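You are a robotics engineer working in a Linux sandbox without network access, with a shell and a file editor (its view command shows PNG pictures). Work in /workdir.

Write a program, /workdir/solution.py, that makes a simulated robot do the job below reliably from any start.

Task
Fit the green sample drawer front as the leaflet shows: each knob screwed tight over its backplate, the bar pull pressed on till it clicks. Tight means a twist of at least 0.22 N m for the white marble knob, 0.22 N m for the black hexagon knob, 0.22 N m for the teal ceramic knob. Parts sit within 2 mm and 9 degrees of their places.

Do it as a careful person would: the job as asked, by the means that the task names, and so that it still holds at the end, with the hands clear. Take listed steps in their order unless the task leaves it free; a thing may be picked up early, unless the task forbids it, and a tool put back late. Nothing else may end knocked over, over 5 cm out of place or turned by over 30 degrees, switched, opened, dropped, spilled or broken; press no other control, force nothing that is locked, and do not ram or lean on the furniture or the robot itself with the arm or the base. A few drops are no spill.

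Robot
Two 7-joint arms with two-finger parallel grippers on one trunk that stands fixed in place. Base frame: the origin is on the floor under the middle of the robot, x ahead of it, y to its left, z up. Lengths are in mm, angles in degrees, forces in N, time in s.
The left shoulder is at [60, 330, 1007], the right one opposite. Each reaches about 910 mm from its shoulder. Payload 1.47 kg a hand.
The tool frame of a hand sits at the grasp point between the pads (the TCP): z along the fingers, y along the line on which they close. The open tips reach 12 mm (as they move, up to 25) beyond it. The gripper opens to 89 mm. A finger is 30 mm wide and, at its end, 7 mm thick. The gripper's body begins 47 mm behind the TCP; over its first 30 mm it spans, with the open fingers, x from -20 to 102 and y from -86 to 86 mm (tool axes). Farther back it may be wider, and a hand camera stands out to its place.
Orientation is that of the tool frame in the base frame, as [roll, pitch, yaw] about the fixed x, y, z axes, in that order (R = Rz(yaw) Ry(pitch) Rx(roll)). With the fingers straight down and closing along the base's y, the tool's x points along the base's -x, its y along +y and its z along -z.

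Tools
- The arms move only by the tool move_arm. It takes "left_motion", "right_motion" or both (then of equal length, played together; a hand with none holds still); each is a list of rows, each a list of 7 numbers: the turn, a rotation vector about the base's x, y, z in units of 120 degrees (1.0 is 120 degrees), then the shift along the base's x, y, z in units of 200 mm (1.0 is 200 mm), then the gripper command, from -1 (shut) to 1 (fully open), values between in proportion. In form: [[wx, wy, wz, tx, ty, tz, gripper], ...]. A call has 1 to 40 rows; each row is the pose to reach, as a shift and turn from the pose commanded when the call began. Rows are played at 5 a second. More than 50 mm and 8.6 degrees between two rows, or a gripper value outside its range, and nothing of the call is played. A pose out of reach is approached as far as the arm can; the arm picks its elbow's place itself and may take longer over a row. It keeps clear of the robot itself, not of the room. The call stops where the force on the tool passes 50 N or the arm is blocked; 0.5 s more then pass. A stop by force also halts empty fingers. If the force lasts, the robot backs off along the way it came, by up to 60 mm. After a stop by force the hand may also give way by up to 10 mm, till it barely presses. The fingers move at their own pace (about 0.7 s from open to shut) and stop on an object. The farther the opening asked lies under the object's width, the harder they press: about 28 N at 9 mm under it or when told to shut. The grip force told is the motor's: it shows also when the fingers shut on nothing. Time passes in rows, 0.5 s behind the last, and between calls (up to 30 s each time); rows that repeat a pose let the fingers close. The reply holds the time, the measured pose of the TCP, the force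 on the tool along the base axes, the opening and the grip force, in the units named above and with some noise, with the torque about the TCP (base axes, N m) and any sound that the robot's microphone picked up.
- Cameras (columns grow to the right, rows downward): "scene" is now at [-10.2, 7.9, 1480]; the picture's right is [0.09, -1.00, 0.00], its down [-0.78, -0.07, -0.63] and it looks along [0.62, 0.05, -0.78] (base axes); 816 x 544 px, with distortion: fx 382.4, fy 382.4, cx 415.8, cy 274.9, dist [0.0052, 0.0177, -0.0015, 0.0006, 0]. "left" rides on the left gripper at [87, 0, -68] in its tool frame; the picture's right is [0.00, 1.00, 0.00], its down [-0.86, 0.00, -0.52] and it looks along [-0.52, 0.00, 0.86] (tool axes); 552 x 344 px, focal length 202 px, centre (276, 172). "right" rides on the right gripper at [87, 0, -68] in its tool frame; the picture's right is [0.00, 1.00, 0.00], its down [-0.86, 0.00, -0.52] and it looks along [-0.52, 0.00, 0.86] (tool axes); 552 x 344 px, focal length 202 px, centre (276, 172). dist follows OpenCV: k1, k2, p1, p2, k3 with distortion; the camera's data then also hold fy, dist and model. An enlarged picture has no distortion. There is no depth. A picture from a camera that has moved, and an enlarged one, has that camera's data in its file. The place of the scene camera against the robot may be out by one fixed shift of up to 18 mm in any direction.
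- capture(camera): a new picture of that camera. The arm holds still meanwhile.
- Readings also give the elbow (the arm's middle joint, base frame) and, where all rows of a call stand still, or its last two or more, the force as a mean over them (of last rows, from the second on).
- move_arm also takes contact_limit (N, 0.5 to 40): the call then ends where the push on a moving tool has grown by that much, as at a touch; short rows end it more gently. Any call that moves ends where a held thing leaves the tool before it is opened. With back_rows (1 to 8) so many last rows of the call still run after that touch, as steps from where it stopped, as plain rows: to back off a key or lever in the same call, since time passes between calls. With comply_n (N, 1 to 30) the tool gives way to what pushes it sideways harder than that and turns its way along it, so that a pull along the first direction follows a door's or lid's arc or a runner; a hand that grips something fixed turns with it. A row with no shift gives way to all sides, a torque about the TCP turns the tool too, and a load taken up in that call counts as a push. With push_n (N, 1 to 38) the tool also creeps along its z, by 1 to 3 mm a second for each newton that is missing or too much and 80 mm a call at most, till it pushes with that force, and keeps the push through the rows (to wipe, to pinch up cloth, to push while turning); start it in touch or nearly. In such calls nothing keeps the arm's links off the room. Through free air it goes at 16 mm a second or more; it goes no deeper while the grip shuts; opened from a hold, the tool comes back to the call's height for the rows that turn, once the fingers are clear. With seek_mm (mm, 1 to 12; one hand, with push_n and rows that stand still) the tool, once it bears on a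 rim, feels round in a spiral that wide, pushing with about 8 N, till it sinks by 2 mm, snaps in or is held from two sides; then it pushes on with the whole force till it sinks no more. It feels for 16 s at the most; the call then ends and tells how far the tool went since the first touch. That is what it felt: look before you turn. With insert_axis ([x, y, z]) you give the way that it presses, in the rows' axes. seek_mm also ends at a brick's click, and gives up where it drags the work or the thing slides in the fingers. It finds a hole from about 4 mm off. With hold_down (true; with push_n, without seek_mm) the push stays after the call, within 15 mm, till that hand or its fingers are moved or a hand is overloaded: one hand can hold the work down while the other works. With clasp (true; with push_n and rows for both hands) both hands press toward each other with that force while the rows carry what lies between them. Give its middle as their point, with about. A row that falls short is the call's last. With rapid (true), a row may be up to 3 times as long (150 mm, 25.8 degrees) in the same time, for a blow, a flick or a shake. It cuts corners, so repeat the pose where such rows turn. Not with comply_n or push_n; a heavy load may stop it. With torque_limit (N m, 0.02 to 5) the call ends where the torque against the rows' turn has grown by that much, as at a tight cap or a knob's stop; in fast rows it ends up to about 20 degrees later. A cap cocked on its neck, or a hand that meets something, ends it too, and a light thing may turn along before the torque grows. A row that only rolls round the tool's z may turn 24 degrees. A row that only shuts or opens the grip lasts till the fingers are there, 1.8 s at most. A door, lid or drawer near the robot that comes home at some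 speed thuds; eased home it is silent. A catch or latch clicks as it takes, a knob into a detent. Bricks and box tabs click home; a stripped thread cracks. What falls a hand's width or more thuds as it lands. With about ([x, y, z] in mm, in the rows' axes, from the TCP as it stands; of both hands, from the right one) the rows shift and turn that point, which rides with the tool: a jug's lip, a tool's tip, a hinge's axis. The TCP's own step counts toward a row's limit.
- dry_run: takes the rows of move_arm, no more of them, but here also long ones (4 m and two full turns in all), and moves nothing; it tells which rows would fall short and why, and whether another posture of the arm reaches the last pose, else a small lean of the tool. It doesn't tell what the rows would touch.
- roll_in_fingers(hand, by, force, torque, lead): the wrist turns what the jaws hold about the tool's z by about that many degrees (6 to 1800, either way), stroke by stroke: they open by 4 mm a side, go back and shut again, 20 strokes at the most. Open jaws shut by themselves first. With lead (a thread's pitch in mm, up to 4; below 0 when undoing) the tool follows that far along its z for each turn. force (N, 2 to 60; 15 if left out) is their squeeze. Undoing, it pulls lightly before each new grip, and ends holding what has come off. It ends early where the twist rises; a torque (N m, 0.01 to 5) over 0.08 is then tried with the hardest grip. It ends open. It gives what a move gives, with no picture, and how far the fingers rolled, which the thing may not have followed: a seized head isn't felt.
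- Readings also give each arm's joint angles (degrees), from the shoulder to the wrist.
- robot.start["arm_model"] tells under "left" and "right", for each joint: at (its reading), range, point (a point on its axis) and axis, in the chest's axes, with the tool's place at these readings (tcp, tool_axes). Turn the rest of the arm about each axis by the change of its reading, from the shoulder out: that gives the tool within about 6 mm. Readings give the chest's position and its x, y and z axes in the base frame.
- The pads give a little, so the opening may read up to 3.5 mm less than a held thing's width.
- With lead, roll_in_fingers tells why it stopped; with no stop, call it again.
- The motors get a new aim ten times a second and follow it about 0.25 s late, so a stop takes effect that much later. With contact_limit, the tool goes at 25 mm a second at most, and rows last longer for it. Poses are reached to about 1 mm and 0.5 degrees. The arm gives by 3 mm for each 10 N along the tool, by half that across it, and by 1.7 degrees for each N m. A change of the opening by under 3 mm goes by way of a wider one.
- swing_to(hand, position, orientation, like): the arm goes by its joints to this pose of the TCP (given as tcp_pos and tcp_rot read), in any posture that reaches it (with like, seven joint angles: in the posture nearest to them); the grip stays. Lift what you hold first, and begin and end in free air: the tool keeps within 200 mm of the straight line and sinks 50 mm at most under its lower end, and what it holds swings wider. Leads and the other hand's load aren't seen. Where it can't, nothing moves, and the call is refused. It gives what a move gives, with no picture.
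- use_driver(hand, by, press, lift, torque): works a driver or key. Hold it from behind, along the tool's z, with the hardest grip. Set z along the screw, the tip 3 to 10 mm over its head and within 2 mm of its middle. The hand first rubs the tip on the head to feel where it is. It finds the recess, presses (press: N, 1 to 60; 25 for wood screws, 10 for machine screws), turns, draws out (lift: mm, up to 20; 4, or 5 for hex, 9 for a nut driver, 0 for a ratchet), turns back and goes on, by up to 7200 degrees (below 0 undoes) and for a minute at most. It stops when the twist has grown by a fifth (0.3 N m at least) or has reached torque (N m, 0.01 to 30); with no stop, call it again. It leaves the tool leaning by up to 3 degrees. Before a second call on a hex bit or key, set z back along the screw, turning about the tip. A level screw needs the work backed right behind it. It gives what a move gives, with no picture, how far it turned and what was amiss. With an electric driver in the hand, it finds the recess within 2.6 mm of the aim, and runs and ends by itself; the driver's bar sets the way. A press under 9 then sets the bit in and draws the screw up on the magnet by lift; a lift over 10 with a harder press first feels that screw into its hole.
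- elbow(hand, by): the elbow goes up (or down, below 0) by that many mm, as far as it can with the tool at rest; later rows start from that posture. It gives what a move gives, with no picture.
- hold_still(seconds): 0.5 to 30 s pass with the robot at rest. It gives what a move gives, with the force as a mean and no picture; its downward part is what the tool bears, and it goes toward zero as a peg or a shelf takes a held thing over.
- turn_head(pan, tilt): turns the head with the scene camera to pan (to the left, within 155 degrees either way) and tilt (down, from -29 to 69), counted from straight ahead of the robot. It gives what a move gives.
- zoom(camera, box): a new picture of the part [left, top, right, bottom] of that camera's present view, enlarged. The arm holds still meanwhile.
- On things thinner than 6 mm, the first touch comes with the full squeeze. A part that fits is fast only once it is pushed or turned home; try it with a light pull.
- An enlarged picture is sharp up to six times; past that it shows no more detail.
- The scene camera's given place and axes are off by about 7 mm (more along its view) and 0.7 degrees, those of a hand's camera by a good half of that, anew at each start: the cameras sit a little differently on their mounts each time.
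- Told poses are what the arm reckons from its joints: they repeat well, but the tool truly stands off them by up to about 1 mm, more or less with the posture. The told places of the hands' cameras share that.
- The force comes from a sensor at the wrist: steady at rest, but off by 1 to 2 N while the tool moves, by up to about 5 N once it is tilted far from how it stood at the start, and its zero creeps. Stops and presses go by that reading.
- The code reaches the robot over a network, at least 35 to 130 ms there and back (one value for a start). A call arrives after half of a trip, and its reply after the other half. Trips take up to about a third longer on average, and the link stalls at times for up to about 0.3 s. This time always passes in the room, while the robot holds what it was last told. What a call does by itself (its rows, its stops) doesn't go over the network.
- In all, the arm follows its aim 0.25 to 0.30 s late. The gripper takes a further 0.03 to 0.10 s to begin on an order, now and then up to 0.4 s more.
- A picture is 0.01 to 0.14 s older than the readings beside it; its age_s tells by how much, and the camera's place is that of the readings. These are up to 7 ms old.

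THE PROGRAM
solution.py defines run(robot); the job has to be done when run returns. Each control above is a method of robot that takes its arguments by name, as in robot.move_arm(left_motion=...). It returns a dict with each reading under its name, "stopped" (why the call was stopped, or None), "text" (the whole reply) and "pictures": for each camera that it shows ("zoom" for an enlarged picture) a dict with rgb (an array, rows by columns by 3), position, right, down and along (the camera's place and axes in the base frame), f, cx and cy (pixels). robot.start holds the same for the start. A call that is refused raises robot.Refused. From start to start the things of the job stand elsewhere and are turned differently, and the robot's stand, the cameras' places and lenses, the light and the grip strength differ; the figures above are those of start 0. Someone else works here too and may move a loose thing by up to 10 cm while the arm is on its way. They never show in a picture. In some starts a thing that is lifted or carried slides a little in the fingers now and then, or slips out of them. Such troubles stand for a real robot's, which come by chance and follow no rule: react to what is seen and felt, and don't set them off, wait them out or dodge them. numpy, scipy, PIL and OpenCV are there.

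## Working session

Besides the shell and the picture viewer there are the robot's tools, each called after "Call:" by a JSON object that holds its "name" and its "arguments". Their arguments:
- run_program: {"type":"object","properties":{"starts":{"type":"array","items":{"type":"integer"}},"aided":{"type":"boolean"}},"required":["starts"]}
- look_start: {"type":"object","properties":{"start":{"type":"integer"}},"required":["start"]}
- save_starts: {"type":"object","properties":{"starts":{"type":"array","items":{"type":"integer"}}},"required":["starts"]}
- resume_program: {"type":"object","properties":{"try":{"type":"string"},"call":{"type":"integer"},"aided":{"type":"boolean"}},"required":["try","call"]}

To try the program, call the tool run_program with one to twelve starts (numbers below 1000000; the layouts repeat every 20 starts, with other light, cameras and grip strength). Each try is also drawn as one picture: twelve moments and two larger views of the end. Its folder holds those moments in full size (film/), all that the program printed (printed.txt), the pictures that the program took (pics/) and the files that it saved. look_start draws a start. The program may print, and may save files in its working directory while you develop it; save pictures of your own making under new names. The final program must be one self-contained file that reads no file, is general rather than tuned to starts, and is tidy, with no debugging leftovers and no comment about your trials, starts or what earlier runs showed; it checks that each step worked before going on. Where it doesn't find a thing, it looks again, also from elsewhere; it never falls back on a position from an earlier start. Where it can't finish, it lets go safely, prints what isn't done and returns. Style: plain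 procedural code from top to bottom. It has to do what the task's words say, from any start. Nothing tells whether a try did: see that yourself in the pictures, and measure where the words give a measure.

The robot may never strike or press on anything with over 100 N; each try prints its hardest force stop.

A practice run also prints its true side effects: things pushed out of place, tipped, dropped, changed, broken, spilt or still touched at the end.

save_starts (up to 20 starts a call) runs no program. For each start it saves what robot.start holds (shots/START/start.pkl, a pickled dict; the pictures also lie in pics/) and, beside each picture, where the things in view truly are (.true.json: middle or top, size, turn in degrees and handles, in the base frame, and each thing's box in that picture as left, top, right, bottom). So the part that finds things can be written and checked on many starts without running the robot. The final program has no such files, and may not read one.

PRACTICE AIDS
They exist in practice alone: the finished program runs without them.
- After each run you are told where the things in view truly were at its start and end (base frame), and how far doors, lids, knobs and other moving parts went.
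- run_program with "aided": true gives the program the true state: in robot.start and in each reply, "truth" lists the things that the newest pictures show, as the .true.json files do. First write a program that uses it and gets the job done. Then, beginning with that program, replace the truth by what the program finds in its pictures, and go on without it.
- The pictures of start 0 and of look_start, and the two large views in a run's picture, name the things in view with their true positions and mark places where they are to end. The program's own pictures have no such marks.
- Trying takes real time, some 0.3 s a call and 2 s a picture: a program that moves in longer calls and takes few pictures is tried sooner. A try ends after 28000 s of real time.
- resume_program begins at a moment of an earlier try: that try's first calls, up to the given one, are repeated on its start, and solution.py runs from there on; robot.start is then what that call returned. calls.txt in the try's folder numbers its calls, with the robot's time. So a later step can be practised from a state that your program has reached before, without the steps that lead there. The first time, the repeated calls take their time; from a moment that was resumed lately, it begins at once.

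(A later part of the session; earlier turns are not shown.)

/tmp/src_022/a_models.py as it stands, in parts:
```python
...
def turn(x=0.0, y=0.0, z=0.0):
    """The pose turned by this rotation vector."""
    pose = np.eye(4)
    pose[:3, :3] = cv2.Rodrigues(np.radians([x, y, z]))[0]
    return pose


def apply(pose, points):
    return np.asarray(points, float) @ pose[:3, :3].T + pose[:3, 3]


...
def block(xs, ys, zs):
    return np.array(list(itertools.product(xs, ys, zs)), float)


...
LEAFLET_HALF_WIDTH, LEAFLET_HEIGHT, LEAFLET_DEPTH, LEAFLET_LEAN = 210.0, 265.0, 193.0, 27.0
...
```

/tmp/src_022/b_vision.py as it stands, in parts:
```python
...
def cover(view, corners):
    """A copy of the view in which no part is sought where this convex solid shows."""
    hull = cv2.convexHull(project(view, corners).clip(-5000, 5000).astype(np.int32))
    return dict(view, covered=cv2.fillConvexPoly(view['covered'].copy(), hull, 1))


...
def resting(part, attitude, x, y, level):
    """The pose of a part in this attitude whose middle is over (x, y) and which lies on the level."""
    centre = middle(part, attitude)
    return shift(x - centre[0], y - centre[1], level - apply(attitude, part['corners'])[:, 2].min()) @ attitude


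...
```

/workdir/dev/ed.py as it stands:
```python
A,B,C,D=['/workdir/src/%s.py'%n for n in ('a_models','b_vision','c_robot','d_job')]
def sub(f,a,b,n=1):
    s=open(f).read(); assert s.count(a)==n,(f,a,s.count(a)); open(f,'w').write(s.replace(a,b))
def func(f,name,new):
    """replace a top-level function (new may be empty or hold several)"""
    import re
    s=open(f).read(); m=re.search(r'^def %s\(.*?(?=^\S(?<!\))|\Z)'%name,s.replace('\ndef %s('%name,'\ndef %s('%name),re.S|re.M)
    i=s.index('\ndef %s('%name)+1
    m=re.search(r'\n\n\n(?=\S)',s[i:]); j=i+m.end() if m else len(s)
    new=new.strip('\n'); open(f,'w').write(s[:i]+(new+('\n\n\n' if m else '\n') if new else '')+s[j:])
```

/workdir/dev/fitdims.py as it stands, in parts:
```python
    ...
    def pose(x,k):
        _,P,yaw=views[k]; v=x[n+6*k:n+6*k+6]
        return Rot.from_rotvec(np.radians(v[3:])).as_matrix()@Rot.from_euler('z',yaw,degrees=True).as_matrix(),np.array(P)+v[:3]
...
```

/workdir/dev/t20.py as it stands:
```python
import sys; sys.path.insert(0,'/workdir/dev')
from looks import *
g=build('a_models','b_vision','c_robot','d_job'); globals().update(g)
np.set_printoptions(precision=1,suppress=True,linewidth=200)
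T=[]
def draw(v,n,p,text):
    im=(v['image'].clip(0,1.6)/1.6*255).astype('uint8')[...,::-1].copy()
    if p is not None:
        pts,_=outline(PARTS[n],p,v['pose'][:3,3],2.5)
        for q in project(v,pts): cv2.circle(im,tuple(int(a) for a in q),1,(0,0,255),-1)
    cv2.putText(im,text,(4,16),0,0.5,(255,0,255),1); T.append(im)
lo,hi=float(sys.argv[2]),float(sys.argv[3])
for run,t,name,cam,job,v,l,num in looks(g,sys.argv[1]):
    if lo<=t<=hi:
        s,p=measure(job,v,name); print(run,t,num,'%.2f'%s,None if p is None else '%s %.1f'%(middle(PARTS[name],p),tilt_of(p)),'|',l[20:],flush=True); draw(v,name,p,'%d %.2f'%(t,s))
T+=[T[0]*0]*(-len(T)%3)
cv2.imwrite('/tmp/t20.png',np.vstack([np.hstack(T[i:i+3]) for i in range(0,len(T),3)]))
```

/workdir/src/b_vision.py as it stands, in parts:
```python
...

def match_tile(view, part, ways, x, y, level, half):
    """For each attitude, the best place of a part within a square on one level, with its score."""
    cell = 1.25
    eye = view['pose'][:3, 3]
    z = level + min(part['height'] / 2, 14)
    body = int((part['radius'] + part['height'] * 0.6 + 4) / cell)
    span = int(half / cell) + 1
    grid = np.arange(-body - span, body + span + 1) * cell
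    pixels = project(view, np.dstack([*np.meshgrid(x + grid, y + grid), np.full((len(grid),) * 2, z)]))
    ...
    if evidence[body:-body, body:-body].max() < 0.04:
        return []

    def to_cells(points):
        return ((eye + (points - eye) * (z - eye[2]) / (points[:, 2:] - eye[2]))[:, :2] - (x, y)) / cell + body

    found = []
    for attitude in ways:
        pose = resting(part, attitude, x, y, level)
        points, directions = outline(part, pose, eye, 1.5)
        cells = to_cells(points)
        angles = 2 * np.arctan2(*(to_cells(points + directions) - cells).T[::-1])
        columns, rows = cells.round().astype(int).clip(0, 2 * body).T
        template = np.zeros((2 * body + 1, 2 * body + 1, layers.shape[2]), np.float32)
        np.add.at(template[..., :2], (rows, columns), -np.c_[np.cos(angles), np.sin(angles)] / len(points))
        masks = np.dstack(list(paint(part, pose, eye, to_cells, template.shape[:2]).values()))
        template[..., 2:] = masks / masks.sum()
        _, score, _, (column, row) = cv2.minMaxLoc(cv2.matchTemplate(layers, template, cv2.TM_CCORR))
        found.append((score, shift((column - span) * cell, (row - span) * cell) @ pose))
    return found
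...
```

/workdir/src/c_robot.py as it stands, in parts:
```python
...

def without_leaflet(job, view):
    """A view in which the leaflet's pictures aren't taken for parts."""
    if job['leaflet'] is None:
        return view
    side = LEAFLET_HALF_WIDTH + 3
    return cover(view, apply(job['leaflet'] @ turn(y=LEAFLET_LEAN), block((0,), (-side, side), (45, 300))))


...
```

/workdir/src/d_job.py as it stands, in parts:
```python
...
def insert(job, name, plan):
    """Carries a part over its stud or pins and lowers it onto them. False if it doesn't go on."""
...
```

View /tmp/t20.png

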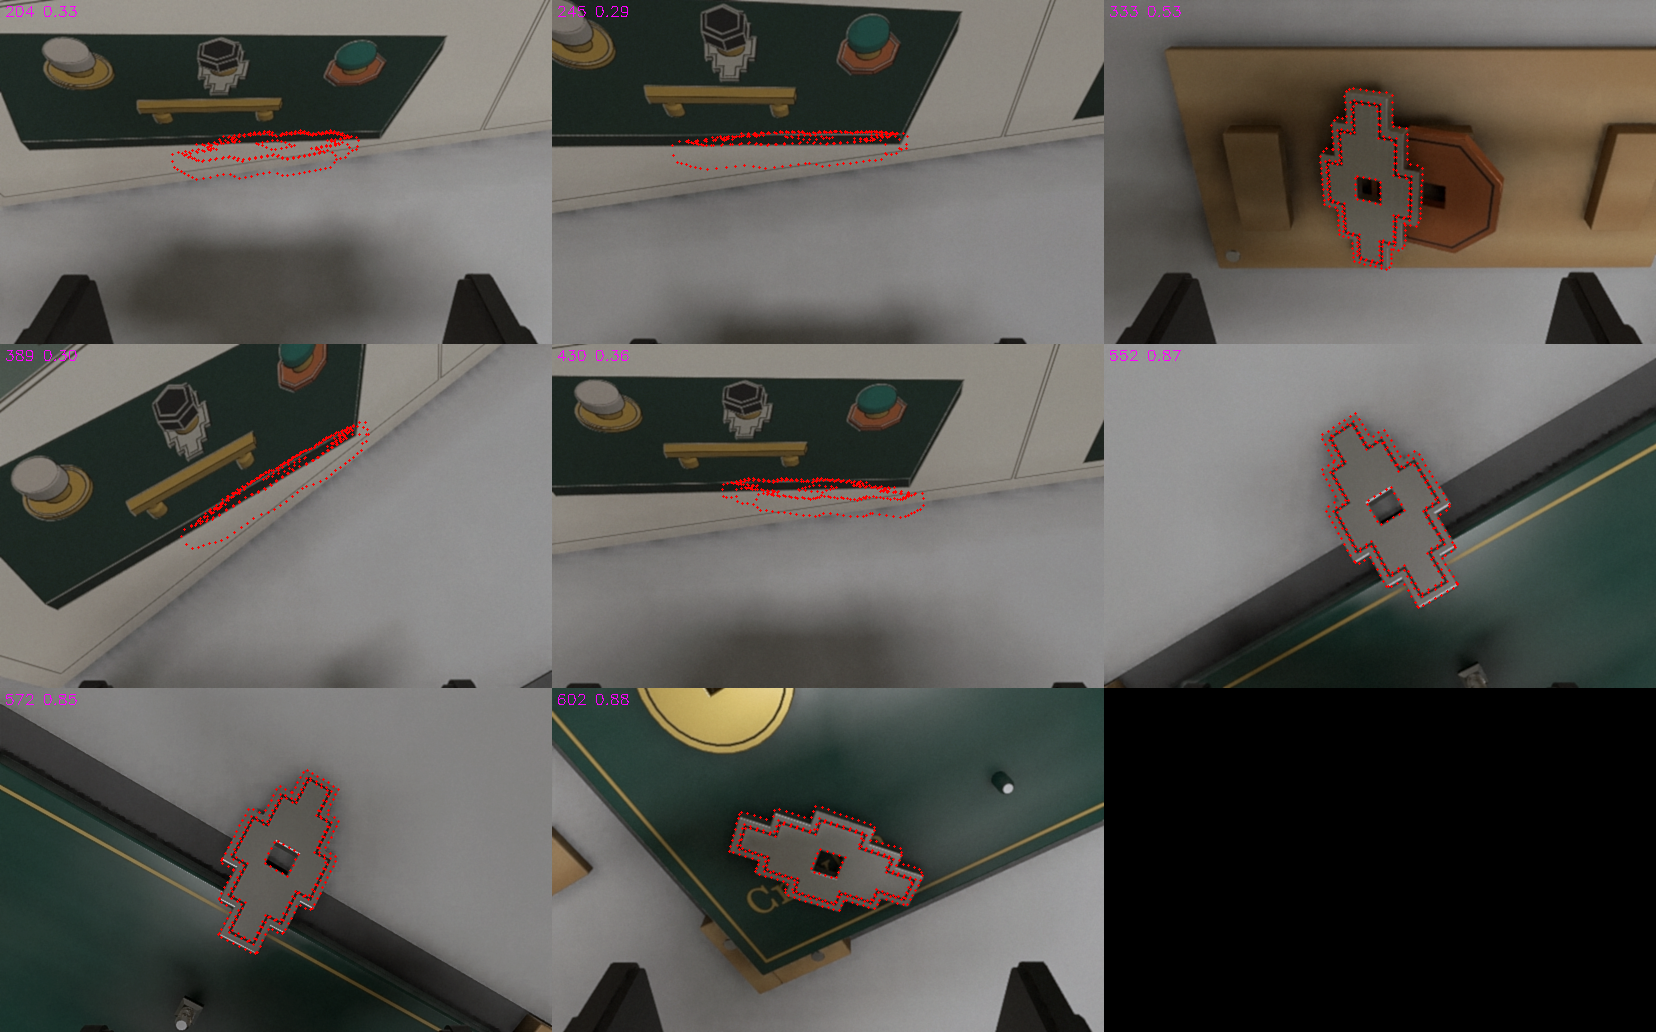

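```bash
cd /workdir; cat > /tmp/e.py <<'EOF'
import sys; sys.path.insert(0,'/workdir/dev')
from ed import *
func(C,'without_leaflet','''
def without_leaflet(job, view, part):
    """A view in which the leaflet isn't taken for a part, except for the margin that this part may hide."""
    if job['leaflet'] is None:
        return view
    side = LEAFLET_HALF_WIDTH + 3
    sheet = block((0,), (-side, side), (1.35 * part['height'], 300))
    return cover(view, apply(job['leaflet'] @ turn(y=LEAFLET_LEAN), sheet))
''')
sub(C,'without_leaflet(job, view)','without_leaflet(job, view, part)',2)
sub(B,'''        pose = resting(part, attitude, x, y, level)
''','''        pose = resting(part, attitude, x, y, level)
        if edge_on(part, pose, eye):
            continue
''')
sub(B,'''def match_tile(''','''def edge_on(part, pose, eye):
    """Whether a plate shows so little of its face that any straight edge would pass for it."""
    sight = eye - pose[:3, 3]
    return part['kind'] == 'plate' and abs(pose[:3, 2] @ sight) < 0.38 * np.linalg.norm(sight)


def match_tile(''')
EOF
python3 /tmp/e.py; python3 dev/t20.py 022_start30 260 950;  f() { cut -c1-170 runs/022_start$1/printed.txt | grep -v '^ *$' | grep -v '^   follow\|close_on True\|roll 840\|move_arm  None\|calibrate\|set_down\|left the tool\|swing_home\|look_in_hand\|put_down False\|insert True'; }; f 21 | head -50; f 23 | head -70
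```

```text
022_start30 268.0 210 0.65 [651.6 302.1 750.6] 22.6 | steppe left 0.76 [652.2 301.3 748.3] err [ 0.6  0.1 -0.4] tilt 22.6/23 yaw 1.0
022_start30 323.0 232 0.69 [650.6 302.  750.6] 22.6 | steppe left 0.81 [651.2 301.2 748.3] err [ 0.6 -0.  -0.4] tilt 22.6/23 yaw 1.0
022_start30 374.0 253 0.68 [655.9 302.3 751.1] 26.5 | steppe None 0.54 [659.2 302.3 739.7] err [ 3.2 -0.7 -9.3] tilt 0.2/27 yaw -0.6
022_start30 413.0 267 0.24 [629.4 300.8 748.9] 10.3 | steppe None 0.76 [659.  301.6 740. ] err [ 3.  -1.4 -9. ] tilt 0.1/27 yaw -2.5
022_start30 454.0 280 0.17 [848.3 137.9 758.7] 4.4 | steppe None 0.40 [848.  140.8 758.3] err [ 192.  -162.2    9.3] tilt 0.2/27 yaw 86.1
022_start30 494.0 293 0.10 [848.6 140.5 758.7] 6.8 | steppe None 0.64 [848.2 140.8 758.3] err [ 192.2 -162.2    9.3] tilt 0.2/27 yaw 86.7
022_start30 647.0 372 0.20 [707.7  70.4 747.9] 11.5 | steppe None 0.85 [707.6  69.9 741.9] err [  51.6 -233.1   -7.1] tilt 0.3/27 yaw 67.8
022_start30 785.0 445 0.21 [706.9  71.3 744.3] 2.2 | steppe None 0.83 [707.4  71.5 742. ] err [  51.4 -231.5   -7. ] tilt 0.1/27 yaw 68.9
022_start30 946.0 529 0.80 [655.5 302.4 751.4] 26.9 | steppe left 0.91 [656.  301.3 749.2] err [-0.5 -0.6 -0.1] tilt 26.9/27 yaw 0.3
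[  92 11.6] survey 0.84 lf [ 817. -101.] 1 rack True rou [661 252 755] t0 | ste [655 402 755] t1 | cop [662 323 755] t0 | whi [ 633 -369  740] t0 | bla [ 570 -463  740] t
[ 111  0.4] look_at round  left 0.96 [660.6 253.6 753.8] err [ 0.6  0.6 -1.2] tilt 0.2/0 yaw -0.1
[ 111  0.6] make_plan left goal=seat lean 0 w 52 cost 2.7 place [649.6 115.1 787.5] yaw -45 tilt 0
[ 143  0.1] in_seat round  True 0.95 off [-0.   0.2 -0.4] tilt 0.2 yaw 0.5; err [ 0.6  0.3 -0.9] tilt 0.2/0 yaw 0.6
Fitted: round brass backplate
[ 148  0.8] look_at steppe left 0.90 [654.7 403.5 754.5] err [ 0.7  0.5 -0.5] tilt 0.0/0 yaw -0.2
[ 148  0.1] make_plan left goal=seat lean 0 w 40 cost 0.6 place [649.8   0.1 788.1] yaw 0 tilt 0
[ 160  0.0] travel FAILED left at [653.2 289.3 810.9] for [649.9   0.1 810.3] open 0.0
[ 160  0.0] insert False foot 23.6 open 0.0
[ 167 13.3] survey 0.87 lf [ 817. -101.] 1 rack True ste [815 -23 759] t0 | cop [663 325 755] t0 | whi [ 633 -369  740] t0 | bla [ 570 -463  740] t0 | tea [ 664 -299  740
[ 188  8.4] look_at steppe None 0.18 [815.1 -22.7 759.2] err [ 166.1 -389.7    5.7] tilt 0.1/23 yaw -89.6
[ 204 13.0] survey 0.86 lf [ 817. -101.] 1 rack True ste [815 -23 759] t0 | cop [663 325 755] t0 | whi [ 633 -369  740] t0 | bla [ 570 -463  740] t0 | tea [ 664 -299  740
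[ 224 14.2] look_at steppe None 0.49 [815.2 -22.6 759.2] err [ 166.2 -389.6    5.7] tilt 0.2/23 yaw -89.6
[ 245 14.7] survey 0.86 lf [ 817. -101.] 0 rack True ste [ 813 -170  750] t0 | cop [663 325 755] t0 | whi [ 633 -369  740] t0 | bla [ 570 -463  740] t0 | tea [ 664 -299  
[ 265 14.9] look_at steppe None 0.44 [ 812.6 -169.9  750.3] err [ 163.6 -536.9   -3.2] tilt 0.4/23 yaw 87.6
[ 286 15.1] survey 0.87 lf [ 817. -101.] 0 rack True ste [ 812 -205  751] t0 | cop [663 325 755] t0 | whi [ 633 -369  740] t0 | bla [ 570 -463  740] t0 | tea [ 664 -299  
[ 307 15.1] look_at steppe None 0.40 [ 812.1 -204.5  751.2] err [ 163.1 -571.5   -2.3] tilt 0.5/23 yaw 88.3
[ 328 13.6] survey 0.87 lf [ 817. -101.] 1 rack True ste [ 813 -172  750] t0 | cop [663 325 755] t0 | whi [ 633 -369  740] t0 | bla [ 570 -463  740] t0 | tea [ 664 -299  
[ 348 13.9] look_at steppe None 0.65 [ 812.7 -171.8  750.2] err [ 163.7 -538.8   -3.3] tilt 0.4/23 yaw 88.0
[ 368 13.5] survey 0.86 lf [ 817. -101.] 0 rack True cop [663 325 755] t0 | whi [ 633 -369  740] t0 | bla [ 570 -463  740] t0 | tea [ 663 -299  740] t0 | bar [ 497 -273  
   ! move_arm stopped in row 1 (left hand): the arm was blocked (hand on something outside); the commanded pose is now the measured one None {}
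[ 419  0.0] travel FAILED left at [380.8 527.1 879.3] for [382.2 531.1 881.6] open 88.7
[ 424 17.7] sweep stepped nickel backplate [651.7 364.  744.5]
[ 429  9.9] look_at steppe left 0.82 [645.6 367.2 746.2] err [-3.3  0.9 -7.4] tilt 17.1/23 yaw 0.7
[ 429  0.1] make_plan left goal=seat lean 0 w 76 cost 10.3 place [649.8 -11.9 780.7] yaw -90 tilt 0
[ 451  0.1] travel FAILED left at [647.3 244.1 806.7] for [649.7 -12.1 804.8] open 0.0
[ 451  0.1] insert False foot 22.8 open 0.0
[ 464  4.6] survey 0.87 lf [ 817. -101.] 0 rack True ste [629 283 744] t0 | cop [663 324 755] t0 | whi [ 633 -369  740] t0 | bla [ 570 -463  740] t0 | tea [ 664 -299  740
[ 474  1.0] look_at steppe left 0.87 [627.4 282.5 744.9] err [ 0.4  0.5 -1.1] tilt 0.2/0 yaw 0.5
[ 474  0.2] make_plan left goal=spot lean -30 w 76 cost 19.2 place [ 593.6 -123.   785.7] yaw -40 tilt 30
[ 496  0.1] put_down True [ 591.4 -121.3  763.5]
[ 508  0.6] look_at steppe right 0.90 [ 591.9 -122.7  763.4] err [ 0.9 -1.7 -0.6] tilt 0.2/0 yaw 0.1
[ 508  0.1] make_plan right goal=seat lean 0 w 40 cost 1.2 place [650.1  -1.4 788.4] yaw -0 tilt 0
[ 531  0.3] in_seat steppe True 0.93 off [-0.1 -0.3 -0.4] tilt 0.4 yaw 0.4; err [ 1.1 -1.7 -0.6] tilt 0.4/0 yaw 0.3
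Fitted: stepped nickel backplate
[ 542  0.3] look_at copper left 0.97 [662.1 325.9 754.2] err [ 1.1  0.9 -0.9] tilt 0.3/0 yaw -0.2
[ 542  0.4] make_plan left goal=spot lean 0 w 50 cost 0.7 place [ 571.6 -101.3  787.3] yaw -40 tilt 0
[ 566  0.1] put_down True [ 571.4 -101.1  763.9]
[ 578  0.4] look_at copper right 0.96 [ 571.6 -102.6  763.3] err [ 0.6 -1.5 -0.8] tilt 0.2/0 yaw -0.3
[ 578  0.2] make_plan right goal=seat lean 0 w 50 cost 0.7 place [ 650.  -116.4  787.3] yaw 45 tilt 0
[ 600  0.1] in_seat copper True 0.95 off [ 0.2  0.4 -0.6] tilt 0.2 yaw -0.2; err [ 1.1 -1.  -0.9] tilt 0.2/0 yaw -0.3
Fitted: copper octagon backplate
[ 603  0.4] look_at white  right 0.83 [ 633.8 -369.5  739.7] err [ 1.8 -1.5 -0.3] tilt 0.0/0 yaw 0.0
[ 603  2.1] make_plan right goal=spot lean 0 w 34 cost 0.7 place [571.9  98.7 801.3] yaw 40 tilt 0
[ 617  0.1] travel FAILED right at [ 606.8 -167.   820. ] for [571.9  98.7 813.3] open 0.0
[ 626  3.8] survey 0.87 lf [ 817. -101.] 1 rack True whi [ 628 -230  756] t86 | bla [ 570 -463  740] t0 | tea [ 664 -299  740] t0 | bar [ 497 -273  740] t1
[ 635  0.7] look_at white  right 0.88 [ 623.9 -230.5  753.5] err [ 0.4 -0.3 -1.8] tilt 83.9/93 yaw 0.0
[ 635  0.6] make_plan right goal=spot lean -60 w 34 cost 24.4 place [559.3 108.2 788.3] yaw 40 tilt 60
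[ 660  0.1] put_down True [569.4 116.9 766.4]
[ 678  0.6] look_at white  left 0.94 [569.5 114.3 764.3] err [1.5 0.2 0.3] tilt 0.2/0 yaw 0.0
[  96 12.6] survey 0.92 lf [853.  34.] -6 rack True rou [659 402 756] t0 | ste [659 543 755] t0 | cop [660 475 755] t0 | whi [ 647 -191  740] t0 | bla [ 549 -233  740] t0
[ 115  0.4] look_at round  left 0.96 [659.7 401.2 753.8] err [-0.3 -1.8 -1.2] tilt 0.1/0 yaw -0.4
[ 115  0.5] make_plan left goal=seat lean 0 w 52 cost 0.0 place [648.2 263.  786.3] yaw -0 tilt 0
[ 187  0.3] insert False foot 20.4 open 52.0
[ 196  0.1] put_down True [590.6 269.7 766.5]
[ 199  0.3] look_at round  left 0.89 [591.  269.7 763.1] err [-0.1 -1.3 -0.9] tilt 0.3/0 yaw 0.4
[ 199  0.5] make_plan left goal=seat lean 0 w 52 cost 2.3 place [648.2 263.  787.1] yaw -0 tilt 0
[ 209  0.0] travel FAILED left at [648.3 262.7 810.5] for [648.1 262.9 809.7] open 0.0
[ 209  0.0] insert False foot 23.8 open 0.0
[ 217  6.0] survey 0.92 lf [853.  34.] -6 rack True rou [654 292 764] t0 | ste [659 542 756] t0 | cop [660 475 755] t1 | whi [ 647 -191  740] t0 | bla [ 549 -233  740] t0
[ 231  0.3] look_at round  left 0.93 [647.6 287.6 770.9] err [-0.4 -1.6 -1.2] tilt 18.0/18 yaw -0.6
[ 231  0.6] make_plan left goal=seat lean 0 w 52 cost 3.8 place [648.2 263.  786.3] yaw -75 tilt 0
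[ 281  0.2] in_seat round  True 0.96 off [-0.5  0.6 -0.1] tilt 0.1 yaw 0.5; err [-0.6 -2.1 -1. ] tilt 0.1/0 yaw 0.3
Fitted: round brass backplate
[ 287  1.1] look_at steppe left 0.89 [659.8 541.5 754.5] err [ 0.8 -1.5 -0.5] tilt 0.3/0 yaw 0.0
[ 287  0.1] make_plan left goal=seat lean 0 w 76 cost 6.4 place [648.5 147.3 780.3] yaw -90 tilt 0
[ 315  0.3] in_seat steppe True 0.94 off [-0.5  0.2  0.4] tilt 0.3 yaw -0.3; err [-1.  -2.5 -0.5] tilt 0.3/0 yaw -0.5
Fitted: stepped nickel backplate
[ 320  0.3] look_at copper left 0.96 [660.2 473.  753.9] err [ 0.2 -2.  -1.2] tilt 0.6/0 yaw -0.2
[ 320  0.2] make_plan left goal=seat lean 0 w 50 cost 0.2 place [648.1  32.3 786.6] yaw -0 tilt 0
[ 356  0.1] in_seat copper True 0.91 off [-0.  -0.6 -0.5] tilt 0.1 yaw 0.2; err [-0.5 -1.9 -1.5] tilt 0.1/0 yaw 0.1
Fitted: copper octagon backplate
[ 371  0.4] look_at white  right 0.88 [ 647.1 -189.6  740.3] err [-0.4  0.3  0.3] tilt 1.9/0 yaw 0.0
[ 371  2.0] make_plan right goal=spot lean 0 w 34 cost 1.3 place [571.   50.3 801.7] yaw 40 tilt 0
[ 393  0.1] put_down True [572.   50.3 764.1]
[ 405  0.4] look_at white  left 0.98 [572.3  49.4 764.3] err [-0.2 -1.   0.3] tilt 2.3/0 yaw 0.0
[ 405  1.1] make_plan left goal=seat lean 0 w 34 cost 0.1 place [649.1 263.6 805.6] yaw -19 tilt 0
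[ 419  0.1] in_seat round  True 0.52 off [-0.6 -0.7 -0.6] tilt 0.2 yaw -0.3; err [-0.5 -2.1 -1.5] tilt 0.2/0 yaw -0.4
   roll 437.0 the twist at the wrist rose to the torque asked for [648.5, 264.1, 808.5] None
[ 604  0.0] in_seat white  True 0.85 off [-0.1  0.1  0.5] tilt 0.6 yaw 0.0; err [ 0.2 -1.2 -0.4] tilt 0.6/0 yaw 0.0
Fitted: white marble knob
[ 614  0.4] look_at black  right 0.90 [ 548.9 -233.7  738.4] err [-1.4 -1.2 -1.6] tilt 2.1/0 yaw 0.8
[ 614  1.0] make_plan right goal=spot lean 0 w 32 cost 0.9 place [571.   50.3 801.8] yaw 40 tilt 0
[ 635  0.1] put_down True [571.2  50.3 763.9]
[ 647  0.7] look_at black  left 0.87 [571.2  49.1 762.6] err [-1.  -1.8 -1.4] tilt 0.7/0 yaw 0.1
[ 647  0.8] make_plan left goal=seat lean 0 w 32 cost 0.2 place [648.8 148.6 805.7] yaw -4 tilt 0
[ 660  0.3] in_seat steppe True 0.60 off [-0.3 -0.5  0.3] tilt 0.1 yaw -0.2; err [-0.5 -1.9 -0.6] tilt 0.1/0 yaw -0.4
   roll 433.0 the twist at the wrist rose to the torque asked for [648.1, 148.6, 805.2] None
[ 837  0.1] in_seat black  True 0.98 off [-0.3 -0.7 -0.4] tilt 0.2 yaw 0.0; err [-0.4 -2.  -1.3] tilt 0.2/0 yaw -0.1
Fitted: black hexagon knob
[ 851  0.4] look_at teal c right 0.92 [ 651.2 -109.4  737.4] err [-1.  -1.2 -2.6] tilt 3.0/0 yaw 0.0
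[ 851  1.0] make_plan right goal=seat lean 0 w 34.5 cost 1.6 place [649.4  35.3 806.6] yaw 26 tilt 0
[ 862  0.0] travel FAILED right at [ 652.7 -109.3  825.1] for [649.2  35.2 825.2] open 0.0
[ 862  0.0] insert False foot 22.9 open 0.0
[ 871  7.8] survey 0.92 lf [853.  34.] -6 rack True tea [631 -59 773] t180 | bar [ 466 -137  740] t0
[ 888  0.8] look_at teal c right 0.92 [631.8 -59.1 773.1] err [-0.2 -0.   0.1] tilt 179.6/180 yaw 0.0
[ 888  2.0] make_plan right goal=hand lean -180 w 22 cost 14.2 place [490.    0.  870.2] yaw 45 tilt 85
[ 955  0.1] put_down True [571.  50. 763.]
[ 955  0.7] hand_over True
[ 958  0.6] look_at teal c left 0.91 [571.5  49.3 764.6] err [ 0.5 -1.7  0.6] tilt 0.1/0 yaw 0.0
[ 958  1.1] make_plan left goal=seat lean 0 w 34.5 cost 0.1 place [648.5  33.6 805.5] yaw -34 tilt 0
[ 971  0.1] in_seat copper True 0.65 off [ 0.2 -0.9 -0.4] tilt 0.1 yaw 0.1; err [-0.2 -1.3 -1.4] tilt 0.1/0 yaw -0.0
   roll 437.0 the twist at the wrist rose to the torque asked for [648.3, 33.8, 806.8] None
[1148  0.1] in_seat teal c True 0.80 off [-0.  -0.7  0.6] tilt 0.4 yaw 0.0; err [-0.4 -1.  -0.3] tilt 0.4/0 yaw 0.0
Fitted: teal ceramic knob
[1161  1.1] look_at bar pu right 0.89 [ 466.4 -138.2  739.1] err [-0.5 -1.  -0.9] tilt 0.7/0 yaw -0.3
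[1166  0.2] make_plan left goal=seat lean 0 w 14 cost 1.4 place [567.8 148.8 809.3] yaw -90 tilt 0
[1173  1.0] look_at bar pu left 0.90 [ 465.8 -138.2  739. ] err [-1.1 -1.  -1. ] tilt 0.8/0 yaw -0.3
[1173  0.2] make_plan left goal=seat lean 0 w 14 cost 1.4 place [567.8 148.8 809.3] yaw -90 tilt 0
   ! move_arm stopped in row 5 (left hand): it sank and bears again, or is held from two sides; the commanded pose is now the measured one snap {'push_n': 8, 'seek_mm': 4
[1213  0.0] press_home True
[1215  0.3] in_seat bar pu False 0.91 off [-0.7 -2.3  3.6] tilt 0.7 yaw 0.2; err [-0.9 -3.3  2.7] tilt 0.7/0 yaw 0.1
[1219  0.3] in_seat bar pu True 0.77 off [-0.1 -1.3  1. ] tilt 0.4 yaw 0.5; err [-0.2 -2.4  0.1] tilt 0.4/0 yaw 0.3
Fitted: bar pull
END 7 1224.0
```

```bash
cd /workdir; awk '/^\[ 368/{p=1} /^\[ 424/{p=0} p' runs/022_start21/detail.txt | cut -c1-250 | tail -22; echo; awk '/^\[ 115  0.5/{p=1} /^\[ 199/{p=0} p' runs/022_start23/detail.txt | sed 's/E\[[^]]*\] J\[[^]]*\]//' | cut -c1-220; grep calibrate runs/022_start23/printed.txt
```

```text
[ 368 13.5] survey 0.86 lf [ 817. -101.] 0 rack True cop [663 325 755] t0 | whi [ 633 -369  740] t0 | bla [ 570 -463  740] t0 | tea [ 663 -299  740] t0 | bar [ 497 -273  740] t1
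      . 385.1 move l E[ -90  234 1245] J[-17 -39  69 156  38  28  21] {'left_motion': 11} pos [361.1, 89.7, 881.3] rot [-179.7, -24.7, 0.0] F [-0.6, 0.9, 1.1] open 88.7  
      . 385.9 move l E[ -88  236 1248] J[-16 -39  68 156  38  28  20] {'left_motion': 1} pos [362.1, 88.5, 882.2] rot [179.6, -24.7, -0.3] F [-0.5, 1.0, 0.8] open 88.7  
      . 390.1 move l E[  85  180 1263] J[-80 -26 110 130  27  22  12] {'left_motion': 5} pos [542.5, 88.8, 881.4] rot [-179.8, -25.1, -0.2] F [-0.8, 1.3, 0.5] open 88.7  
      . 390.9 move l E[  84  181 1263] J[-80 -26 109 130  27  22  13] {'left_motion': 1} pos [541.4, 89.2, 881.8] rot [-179.8, -25.1, -0.1] F [-0.6, 0.9, 0.6] open 88.7  
      . 395.4 move l E[ 219  147 1179] J[-122  -47  132   88   37   37    2] {'left_motion': 5} pos [722.1, 87.5, 881.7] rot [179.8, -24.9, 0.2] F [-0.3, 0.7, 0.7] open 88.7  
      . 396.4 move l E[ 219  147 1180] J[-122  -47  132   88   37   37    2] {'left_motion': 1} pos [722.1, 89.0, 881.3] rot [179.8, -25.1, -0.2] F [-0.5, 1.1, 0.7] open 88.7  
      . 401.7 move l E[ -68  453 1246] J[-149   43  131  166  -16   33  -50] {'left_motion': 11} pos [381.3, 330.6, 881.2] rot [-179.6, -25.2, -50.3] F [0.2, 0.9, 0.8] open 88.7  
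      . 402.5 move l E[ -65  454 1247] J[-148   42  130  166  -16   34  -50] {'left_motion': 1} pos [382.7, 331.8, 881.5] rot [179.9, -24.8, -50.0] F [0.4, 0.8, 0.8] open 88.7  
      . 407.1 move l E[ 104  332 1301] J[-143    2  147  144  -12   12   15] {'left_motion': 9} pos [542.5, 288.3, 882.1] rot [179.7, -24.9, 0.2] F [-0.4, 1.0, 1.0] open 88.7  
      . 408.0 move l E[ 104  333 1301] J[-143    2  147  145  -13   12   16] {'left_motion': 1} pos [541.9, 289.0, 881.7] rot [-179.9, -25.2, -0.2] F [-0.5, 0.9, 0.7] open 88.7  
      . 412.4 move l E[ 238  250 1231] J[-148  -32  148  102   29   27  -15] {'left_motion': 5} pos [721.8, 288.8, 881.1] rot [-179.9, -24.9, -0.1] F [-0.7, 0.9, 0.6] open 88.7  
      . 413.2 move l E[ 238  246 1230] J[-146  -33  147  102   31   27  -16] {'left_motion': 1} pos [722.5, 288.5, 881.9] rot [180.0, -24.9, -0.1] F [-0.4, 1.0, 0.8] open 88.7  
      . 418.1 move l E[  -1  406 1288] J[-158   21  115  145    9   45  -98] {'left_motion': 11} pos [381.9, 528.0, 881.2] rot [-179.7, -25.3, -50.7] F [0.1, 0.7, 0.8] open 88.7  
      . 419.1 move l E[   2  406 1289] J[-157   21  115  145    9   46  -98] {'left_motion': 1} pos [380.8, 527.1, 879.3] rot [179.5, -24.9, -50.5] F [0.3, 0.7, 1.1] open 88.7 stopped in row 1 (left hand): the arm was blocked (hand on something outsi
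   ! move_arm stopped in row 1 (left hand): the arm was blocked (hand on something outside); the commanded pose is now the measured one None {}
[ 419  0.0] travel FAILED left at [380.8 527.1 879.3] for [382.2 531.1 881.6] open 88.7
      . 423.3 move l E[ 133  330 1296] J[-145   -6  127  137   37   20  -50] {'left_motion': 9} pos [542.6, 490.6, 881.2] rot [179.8, -25.0, 0.3] F [-0.4, 1.3, 0.9] open 88.7  
      . 424.1 move l E[ 131  331 1296] J[-144   -5  126  137   36   20  -49] {'left_motion': 1} pos [542.2, 488.9, 882.5] rot [179.8, -25.0, 0.0] F [-0.5, 1.0, 0.6] open 88.7  

[ 115  0.5] make_plan left goal=seat lean 0 w 52 cost 0.0 place [648.2 263.  786.3] yaw -0 tilt 0
      . 118.5 move l  {'left_motion': 3} pos [659.6, 402.8, 839.5] rot [180.0, -0.3, -0.2] F [-0.3, 0.1, 0.3] open 66.0  
      . 120.1 move l  {'left_motion': 1} pos [659.7, 400.5, 808.6] rot [-180.0, 0.2, -0.2] F [-0.3, 0.3, -0.4] open 66.0  
      . 121.0 move l  {'left_motion': 1} pos [660.9, 401.5, 789.3] rot [-180.0, 0.0, -0.7] F [-0.3, 0.0, 0.2] open 66.0  
      . 122.4 move l  {'left_motion': 4, 'contact_limit': 5} pos [659.3, 401.2, 774.8] rot [179.9, 0.3, -0.2] F [-0.4, 0.1, 0.0] open 66.0  
      . 124.8 move l  {'left_motion': 3} pos [659.4, 401.3, 775.2] rot [180.0, 0.3, -0.2] F [-0.2, 0.2, 0.1] open 52.0  
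[ 125  0.0] close_on True left w 52 open 52.0 miss [-0.4  0.1 -1.8]
      . 125.9 move l  {'left_motion': 2} pos [658.2, 401.6, 809.1] rot [179.9, 0.3, -0.2] F [-0.5, 0.0, -0.8] open 52.0  
      . 128.2 move l  {'left_motion': 8} pos [648.0, 263.6, 809.4] rot [180.0, 0.3, -0.2] F [0.0, 0.4, -1.1] open 52.0  
      . 129.0 move l  {'left_motion': 1} pos [648.2, 261.8, 808.1] rot [180.0, 0.3, -0.2] F [0.0, 0.3, -0.8] open 52.0  
   follow [-0.1  0.5] -0.01 err [-0.7 -1.4] -0.20
[ 129  0.0] look_in_hand None 0.96 [  0.5  -0.  -21.2] err [-0.4 -1.2 -1.1] tilt 0.9/1 yaw -0.2
      . 130.2 move l  {'left_motion': 1} pos [648.4, 263.7, 802.8] rot [-179.3, -0.5, 0.1] F [-0.4, 0.2, -1.0] open 52.0  
      . 131.0 move l  {'left_motion': 1} pos [647.3, 262.4, 803.6] rot [-178.7, 0.1, -0.4] F [-0.5, -0.1, -0.9] open 52.0  
      . 134.6 move l  {'left_motion': 15, 'contact_limit': 6} pos [647.4, 263.0, 787.0] rot [-178.8, 0.0, -0.4] F [-0.3, 0.5, 0.3] open 52.0 stopped in row 15 (left hand): the force on the tool changed by as much as was 
      . 136.2 move l  {'left_motion': 5, 'push_n': 5} pos [647.5, 262.9, 787.0] rot [-178.8, 0.1, -0.4] F [-2.2, 1.9, 4.0] open 52.0  
   ! move_arm  None {'push_n': 5}
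      . 137.3 move l  {'left_motion': 2} pos [647.2, 262.4, 807.8] rot [-178.8, 0.1, -0.4] F [-0.5, 0.3, -1.0] open 52.0  
   follow [-0.3  0.2] -0.03 err [-0.8 -1.7] -0.22
[ 137  0.0] look_in_hand None 0.96 [  0.9  -0.  -20.7] err [ 0.1 -1.2 -0.9] tilt 0.5/1 yaw -0.1
      . 138.5 move l  {'left_motion': 1} pos [647.7, 262.6, 803.5] rot [-179.3, 0.0, -0.4] F [-0.5, 0.1, -0.7] open 52.0  
      . 142.1 move l  {'left_motion': 16, 'contact_limit': 6} pos [647.5, 263.0, 787.2] rot [-179.3, 0.1, -0.4] F [-0.6, 0.0, 0.0] open 52.0 stopped in row 15 (left hand): the force on the tool changed by as much as was 
      . 144.0 move l  {'left_motion': 5, 'push_n': 5} pos [647.5, 263.1, 787.1] rot [-179.2, 0.0, -0.4] F [-3.5, 0.4, 5.1] open 52.0  
   ! move_arm  None {'push_n': 5}
      . 160.9 move l  {'left_motion': 5, 'push_n': 8, 'seek_mm': 4} pos [647.0, 263.9, 786.5] rot [-179.7, -0.5, -3.5] F [3.5, -0.9, 4.7] open 52.0  
   ! move_arm  None {'push_n': 8, 'seek_mm': 4}
      . 161.9 move l  {'left_motion': 2} pos [643.5, 264.5, 805.0] rot [-179.6, 0.2, -3.5] F [-0.3, 0.0, -1.0] open 52.0  
   follow [-0.6 -0.1] 0.08 err [-1.2 -0.9] -0.10
[ 162  0.0] look_in_hand None 0.96 [  1.1  -0.1 -20.5] err [-0.5 -0.4 -1.5] tilt 1.3/2 yaw 0.1
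      . 163.1 move l  {'left_motion': 1} pos [648.2, 262.6, 803.2] rot [-178.3, 0.6, -0.6] F [-0.2, 0.3, -0.6] open 52.0  
      . 163.9 move l  {'left_motion': 1} pos [646.9, 262.5, 802.8] rot [-178.4, 1.1, -0.7] F [-0.3, 0.0, -0.7] open 52.0  
      . 167.4 move l  {'left_motion': 15, 'contact_limit': 6} pos [647.4, 262.8, 787.2] rot [-178.9, 1.1, -0.7] F [-0.5, 0.6, 0.1] open 52.0 stopped in row 14 (left hand): the force on the tool changed by as much as was 
      . 169.0 move l  {'left_motion': 5, 'push_n': 5} pos [647.5, 262.8, 787.1] rot [-179.0, 1.1, -0.7] F [-2.6, 0.6, 4.0] open 52.0  
   ! move_arm  None {'push_n': 5}
      . 185.9 move l  {'left_motion': 5, 'push_n': 8, 'seek_mm': 4} pos [645.3, 260.7, 787.3] rot [-179.2, 0.0, -4.0] F [4.7, -0.7, 5.0] open 52.0  
   ! move_arm  None {'push_n': 8, 'seek_mm': 4}
      . 187.1 move l  {'left_motion': 2} pos [640.9, 262.3, 804.0] rot [-179.2, 0.8, -4.0] F [0.0, 0.3, -0.9] open 52.0  
[ 187  0.3] insert False foot 20.4 open 52.0
      . 188.1 move l  {'left_motion': 1} pos [641.1, 262.2, 808.2] rot [-179.2, 0.7, -4.0] F [-0.4, 0.2, -0.9] open 52.0  
      . 189.3 move l  {'left_motion': 3} pos [590.6, 269.8, 807.4] rot [-179.8, -0.1, 0.0] F [-0.3, -0.1, -0.9] open 52.0  
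      . 190.2 move l  {'left_motion': 1} pos [590.3, 269.0, 799.4] rot [179.7, 0.0, 0.0] F [-0.6, -0.4, -0.5] open 52.0  
[ 190  0.0] look_in_hand None 0.96 [  0.3  -0.  -20.3] err [-0.4 -1.1 -1.4] tilt 1.1/1 yaw 0.5
      . 191.4 move l  {'left_motion': 1} pos [589.4, 269.3, 789.9] rot [-179.2, 0.0, -0.5] F [0.1, -0.1, -0.4] open 52.0  
      . 192.9 move l  {'left_motion': 7, 'contact_limit': 3} pos [590.3, 269.5, 786.8] rot [-179.3, 0.0, -0.5] F [0.3, 0.2, 0.1] open 52.0 stopped in row 4 (left hand): the force on the tool changed by as much as was ask
      . 194.3 move l  {'left_motion': 3} pos [590.3, 269.5, 786.8] rot [-179.3, 0.0, -0.5] F [-0.3, 0.0, 0.0] open 65.6  
      . 195.8 move l  {'left_motion': 4} pos [590.1, 270.3, 842.1] rot [-179.3, 0.0, -0.5] F [-0.6, -0.1, -0.1] open 65.6  
[ 196  0.1] put_down True [590.6 269.7 766.5]
      . 197.3 move l  {'left_motion': 3} pos [590.0, 270.2, 842.2] rot [-179.3, 0.0, -0.5] F [-0.4, -0.2, 0.2] open 88.8  
      . 198.1 move l  {'left_motion': 1} pos [590.8, 268.9, 850.8] rot [-179.8, 0.0, 0.0] F [-0.2, -0.1, 0.0] open 88.8  
      . 199.0 move l  {'left_motion': 1} pos [590.5, 270.1, 852.5] rot [-179.8, 0.0, 0.0] F [0.0, 0.1, 0.1] open 88.8  
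[  46  1.1] calibrate_hand left [614.5 148.1 763.1] yaw -0.19 mount [ 4.6  0.7 -0.7]
[  90  1.2] calibrate_hand right [615.2 149.7 764.2] yaw -0.09 mount [0.9 5.4 0.8]
```

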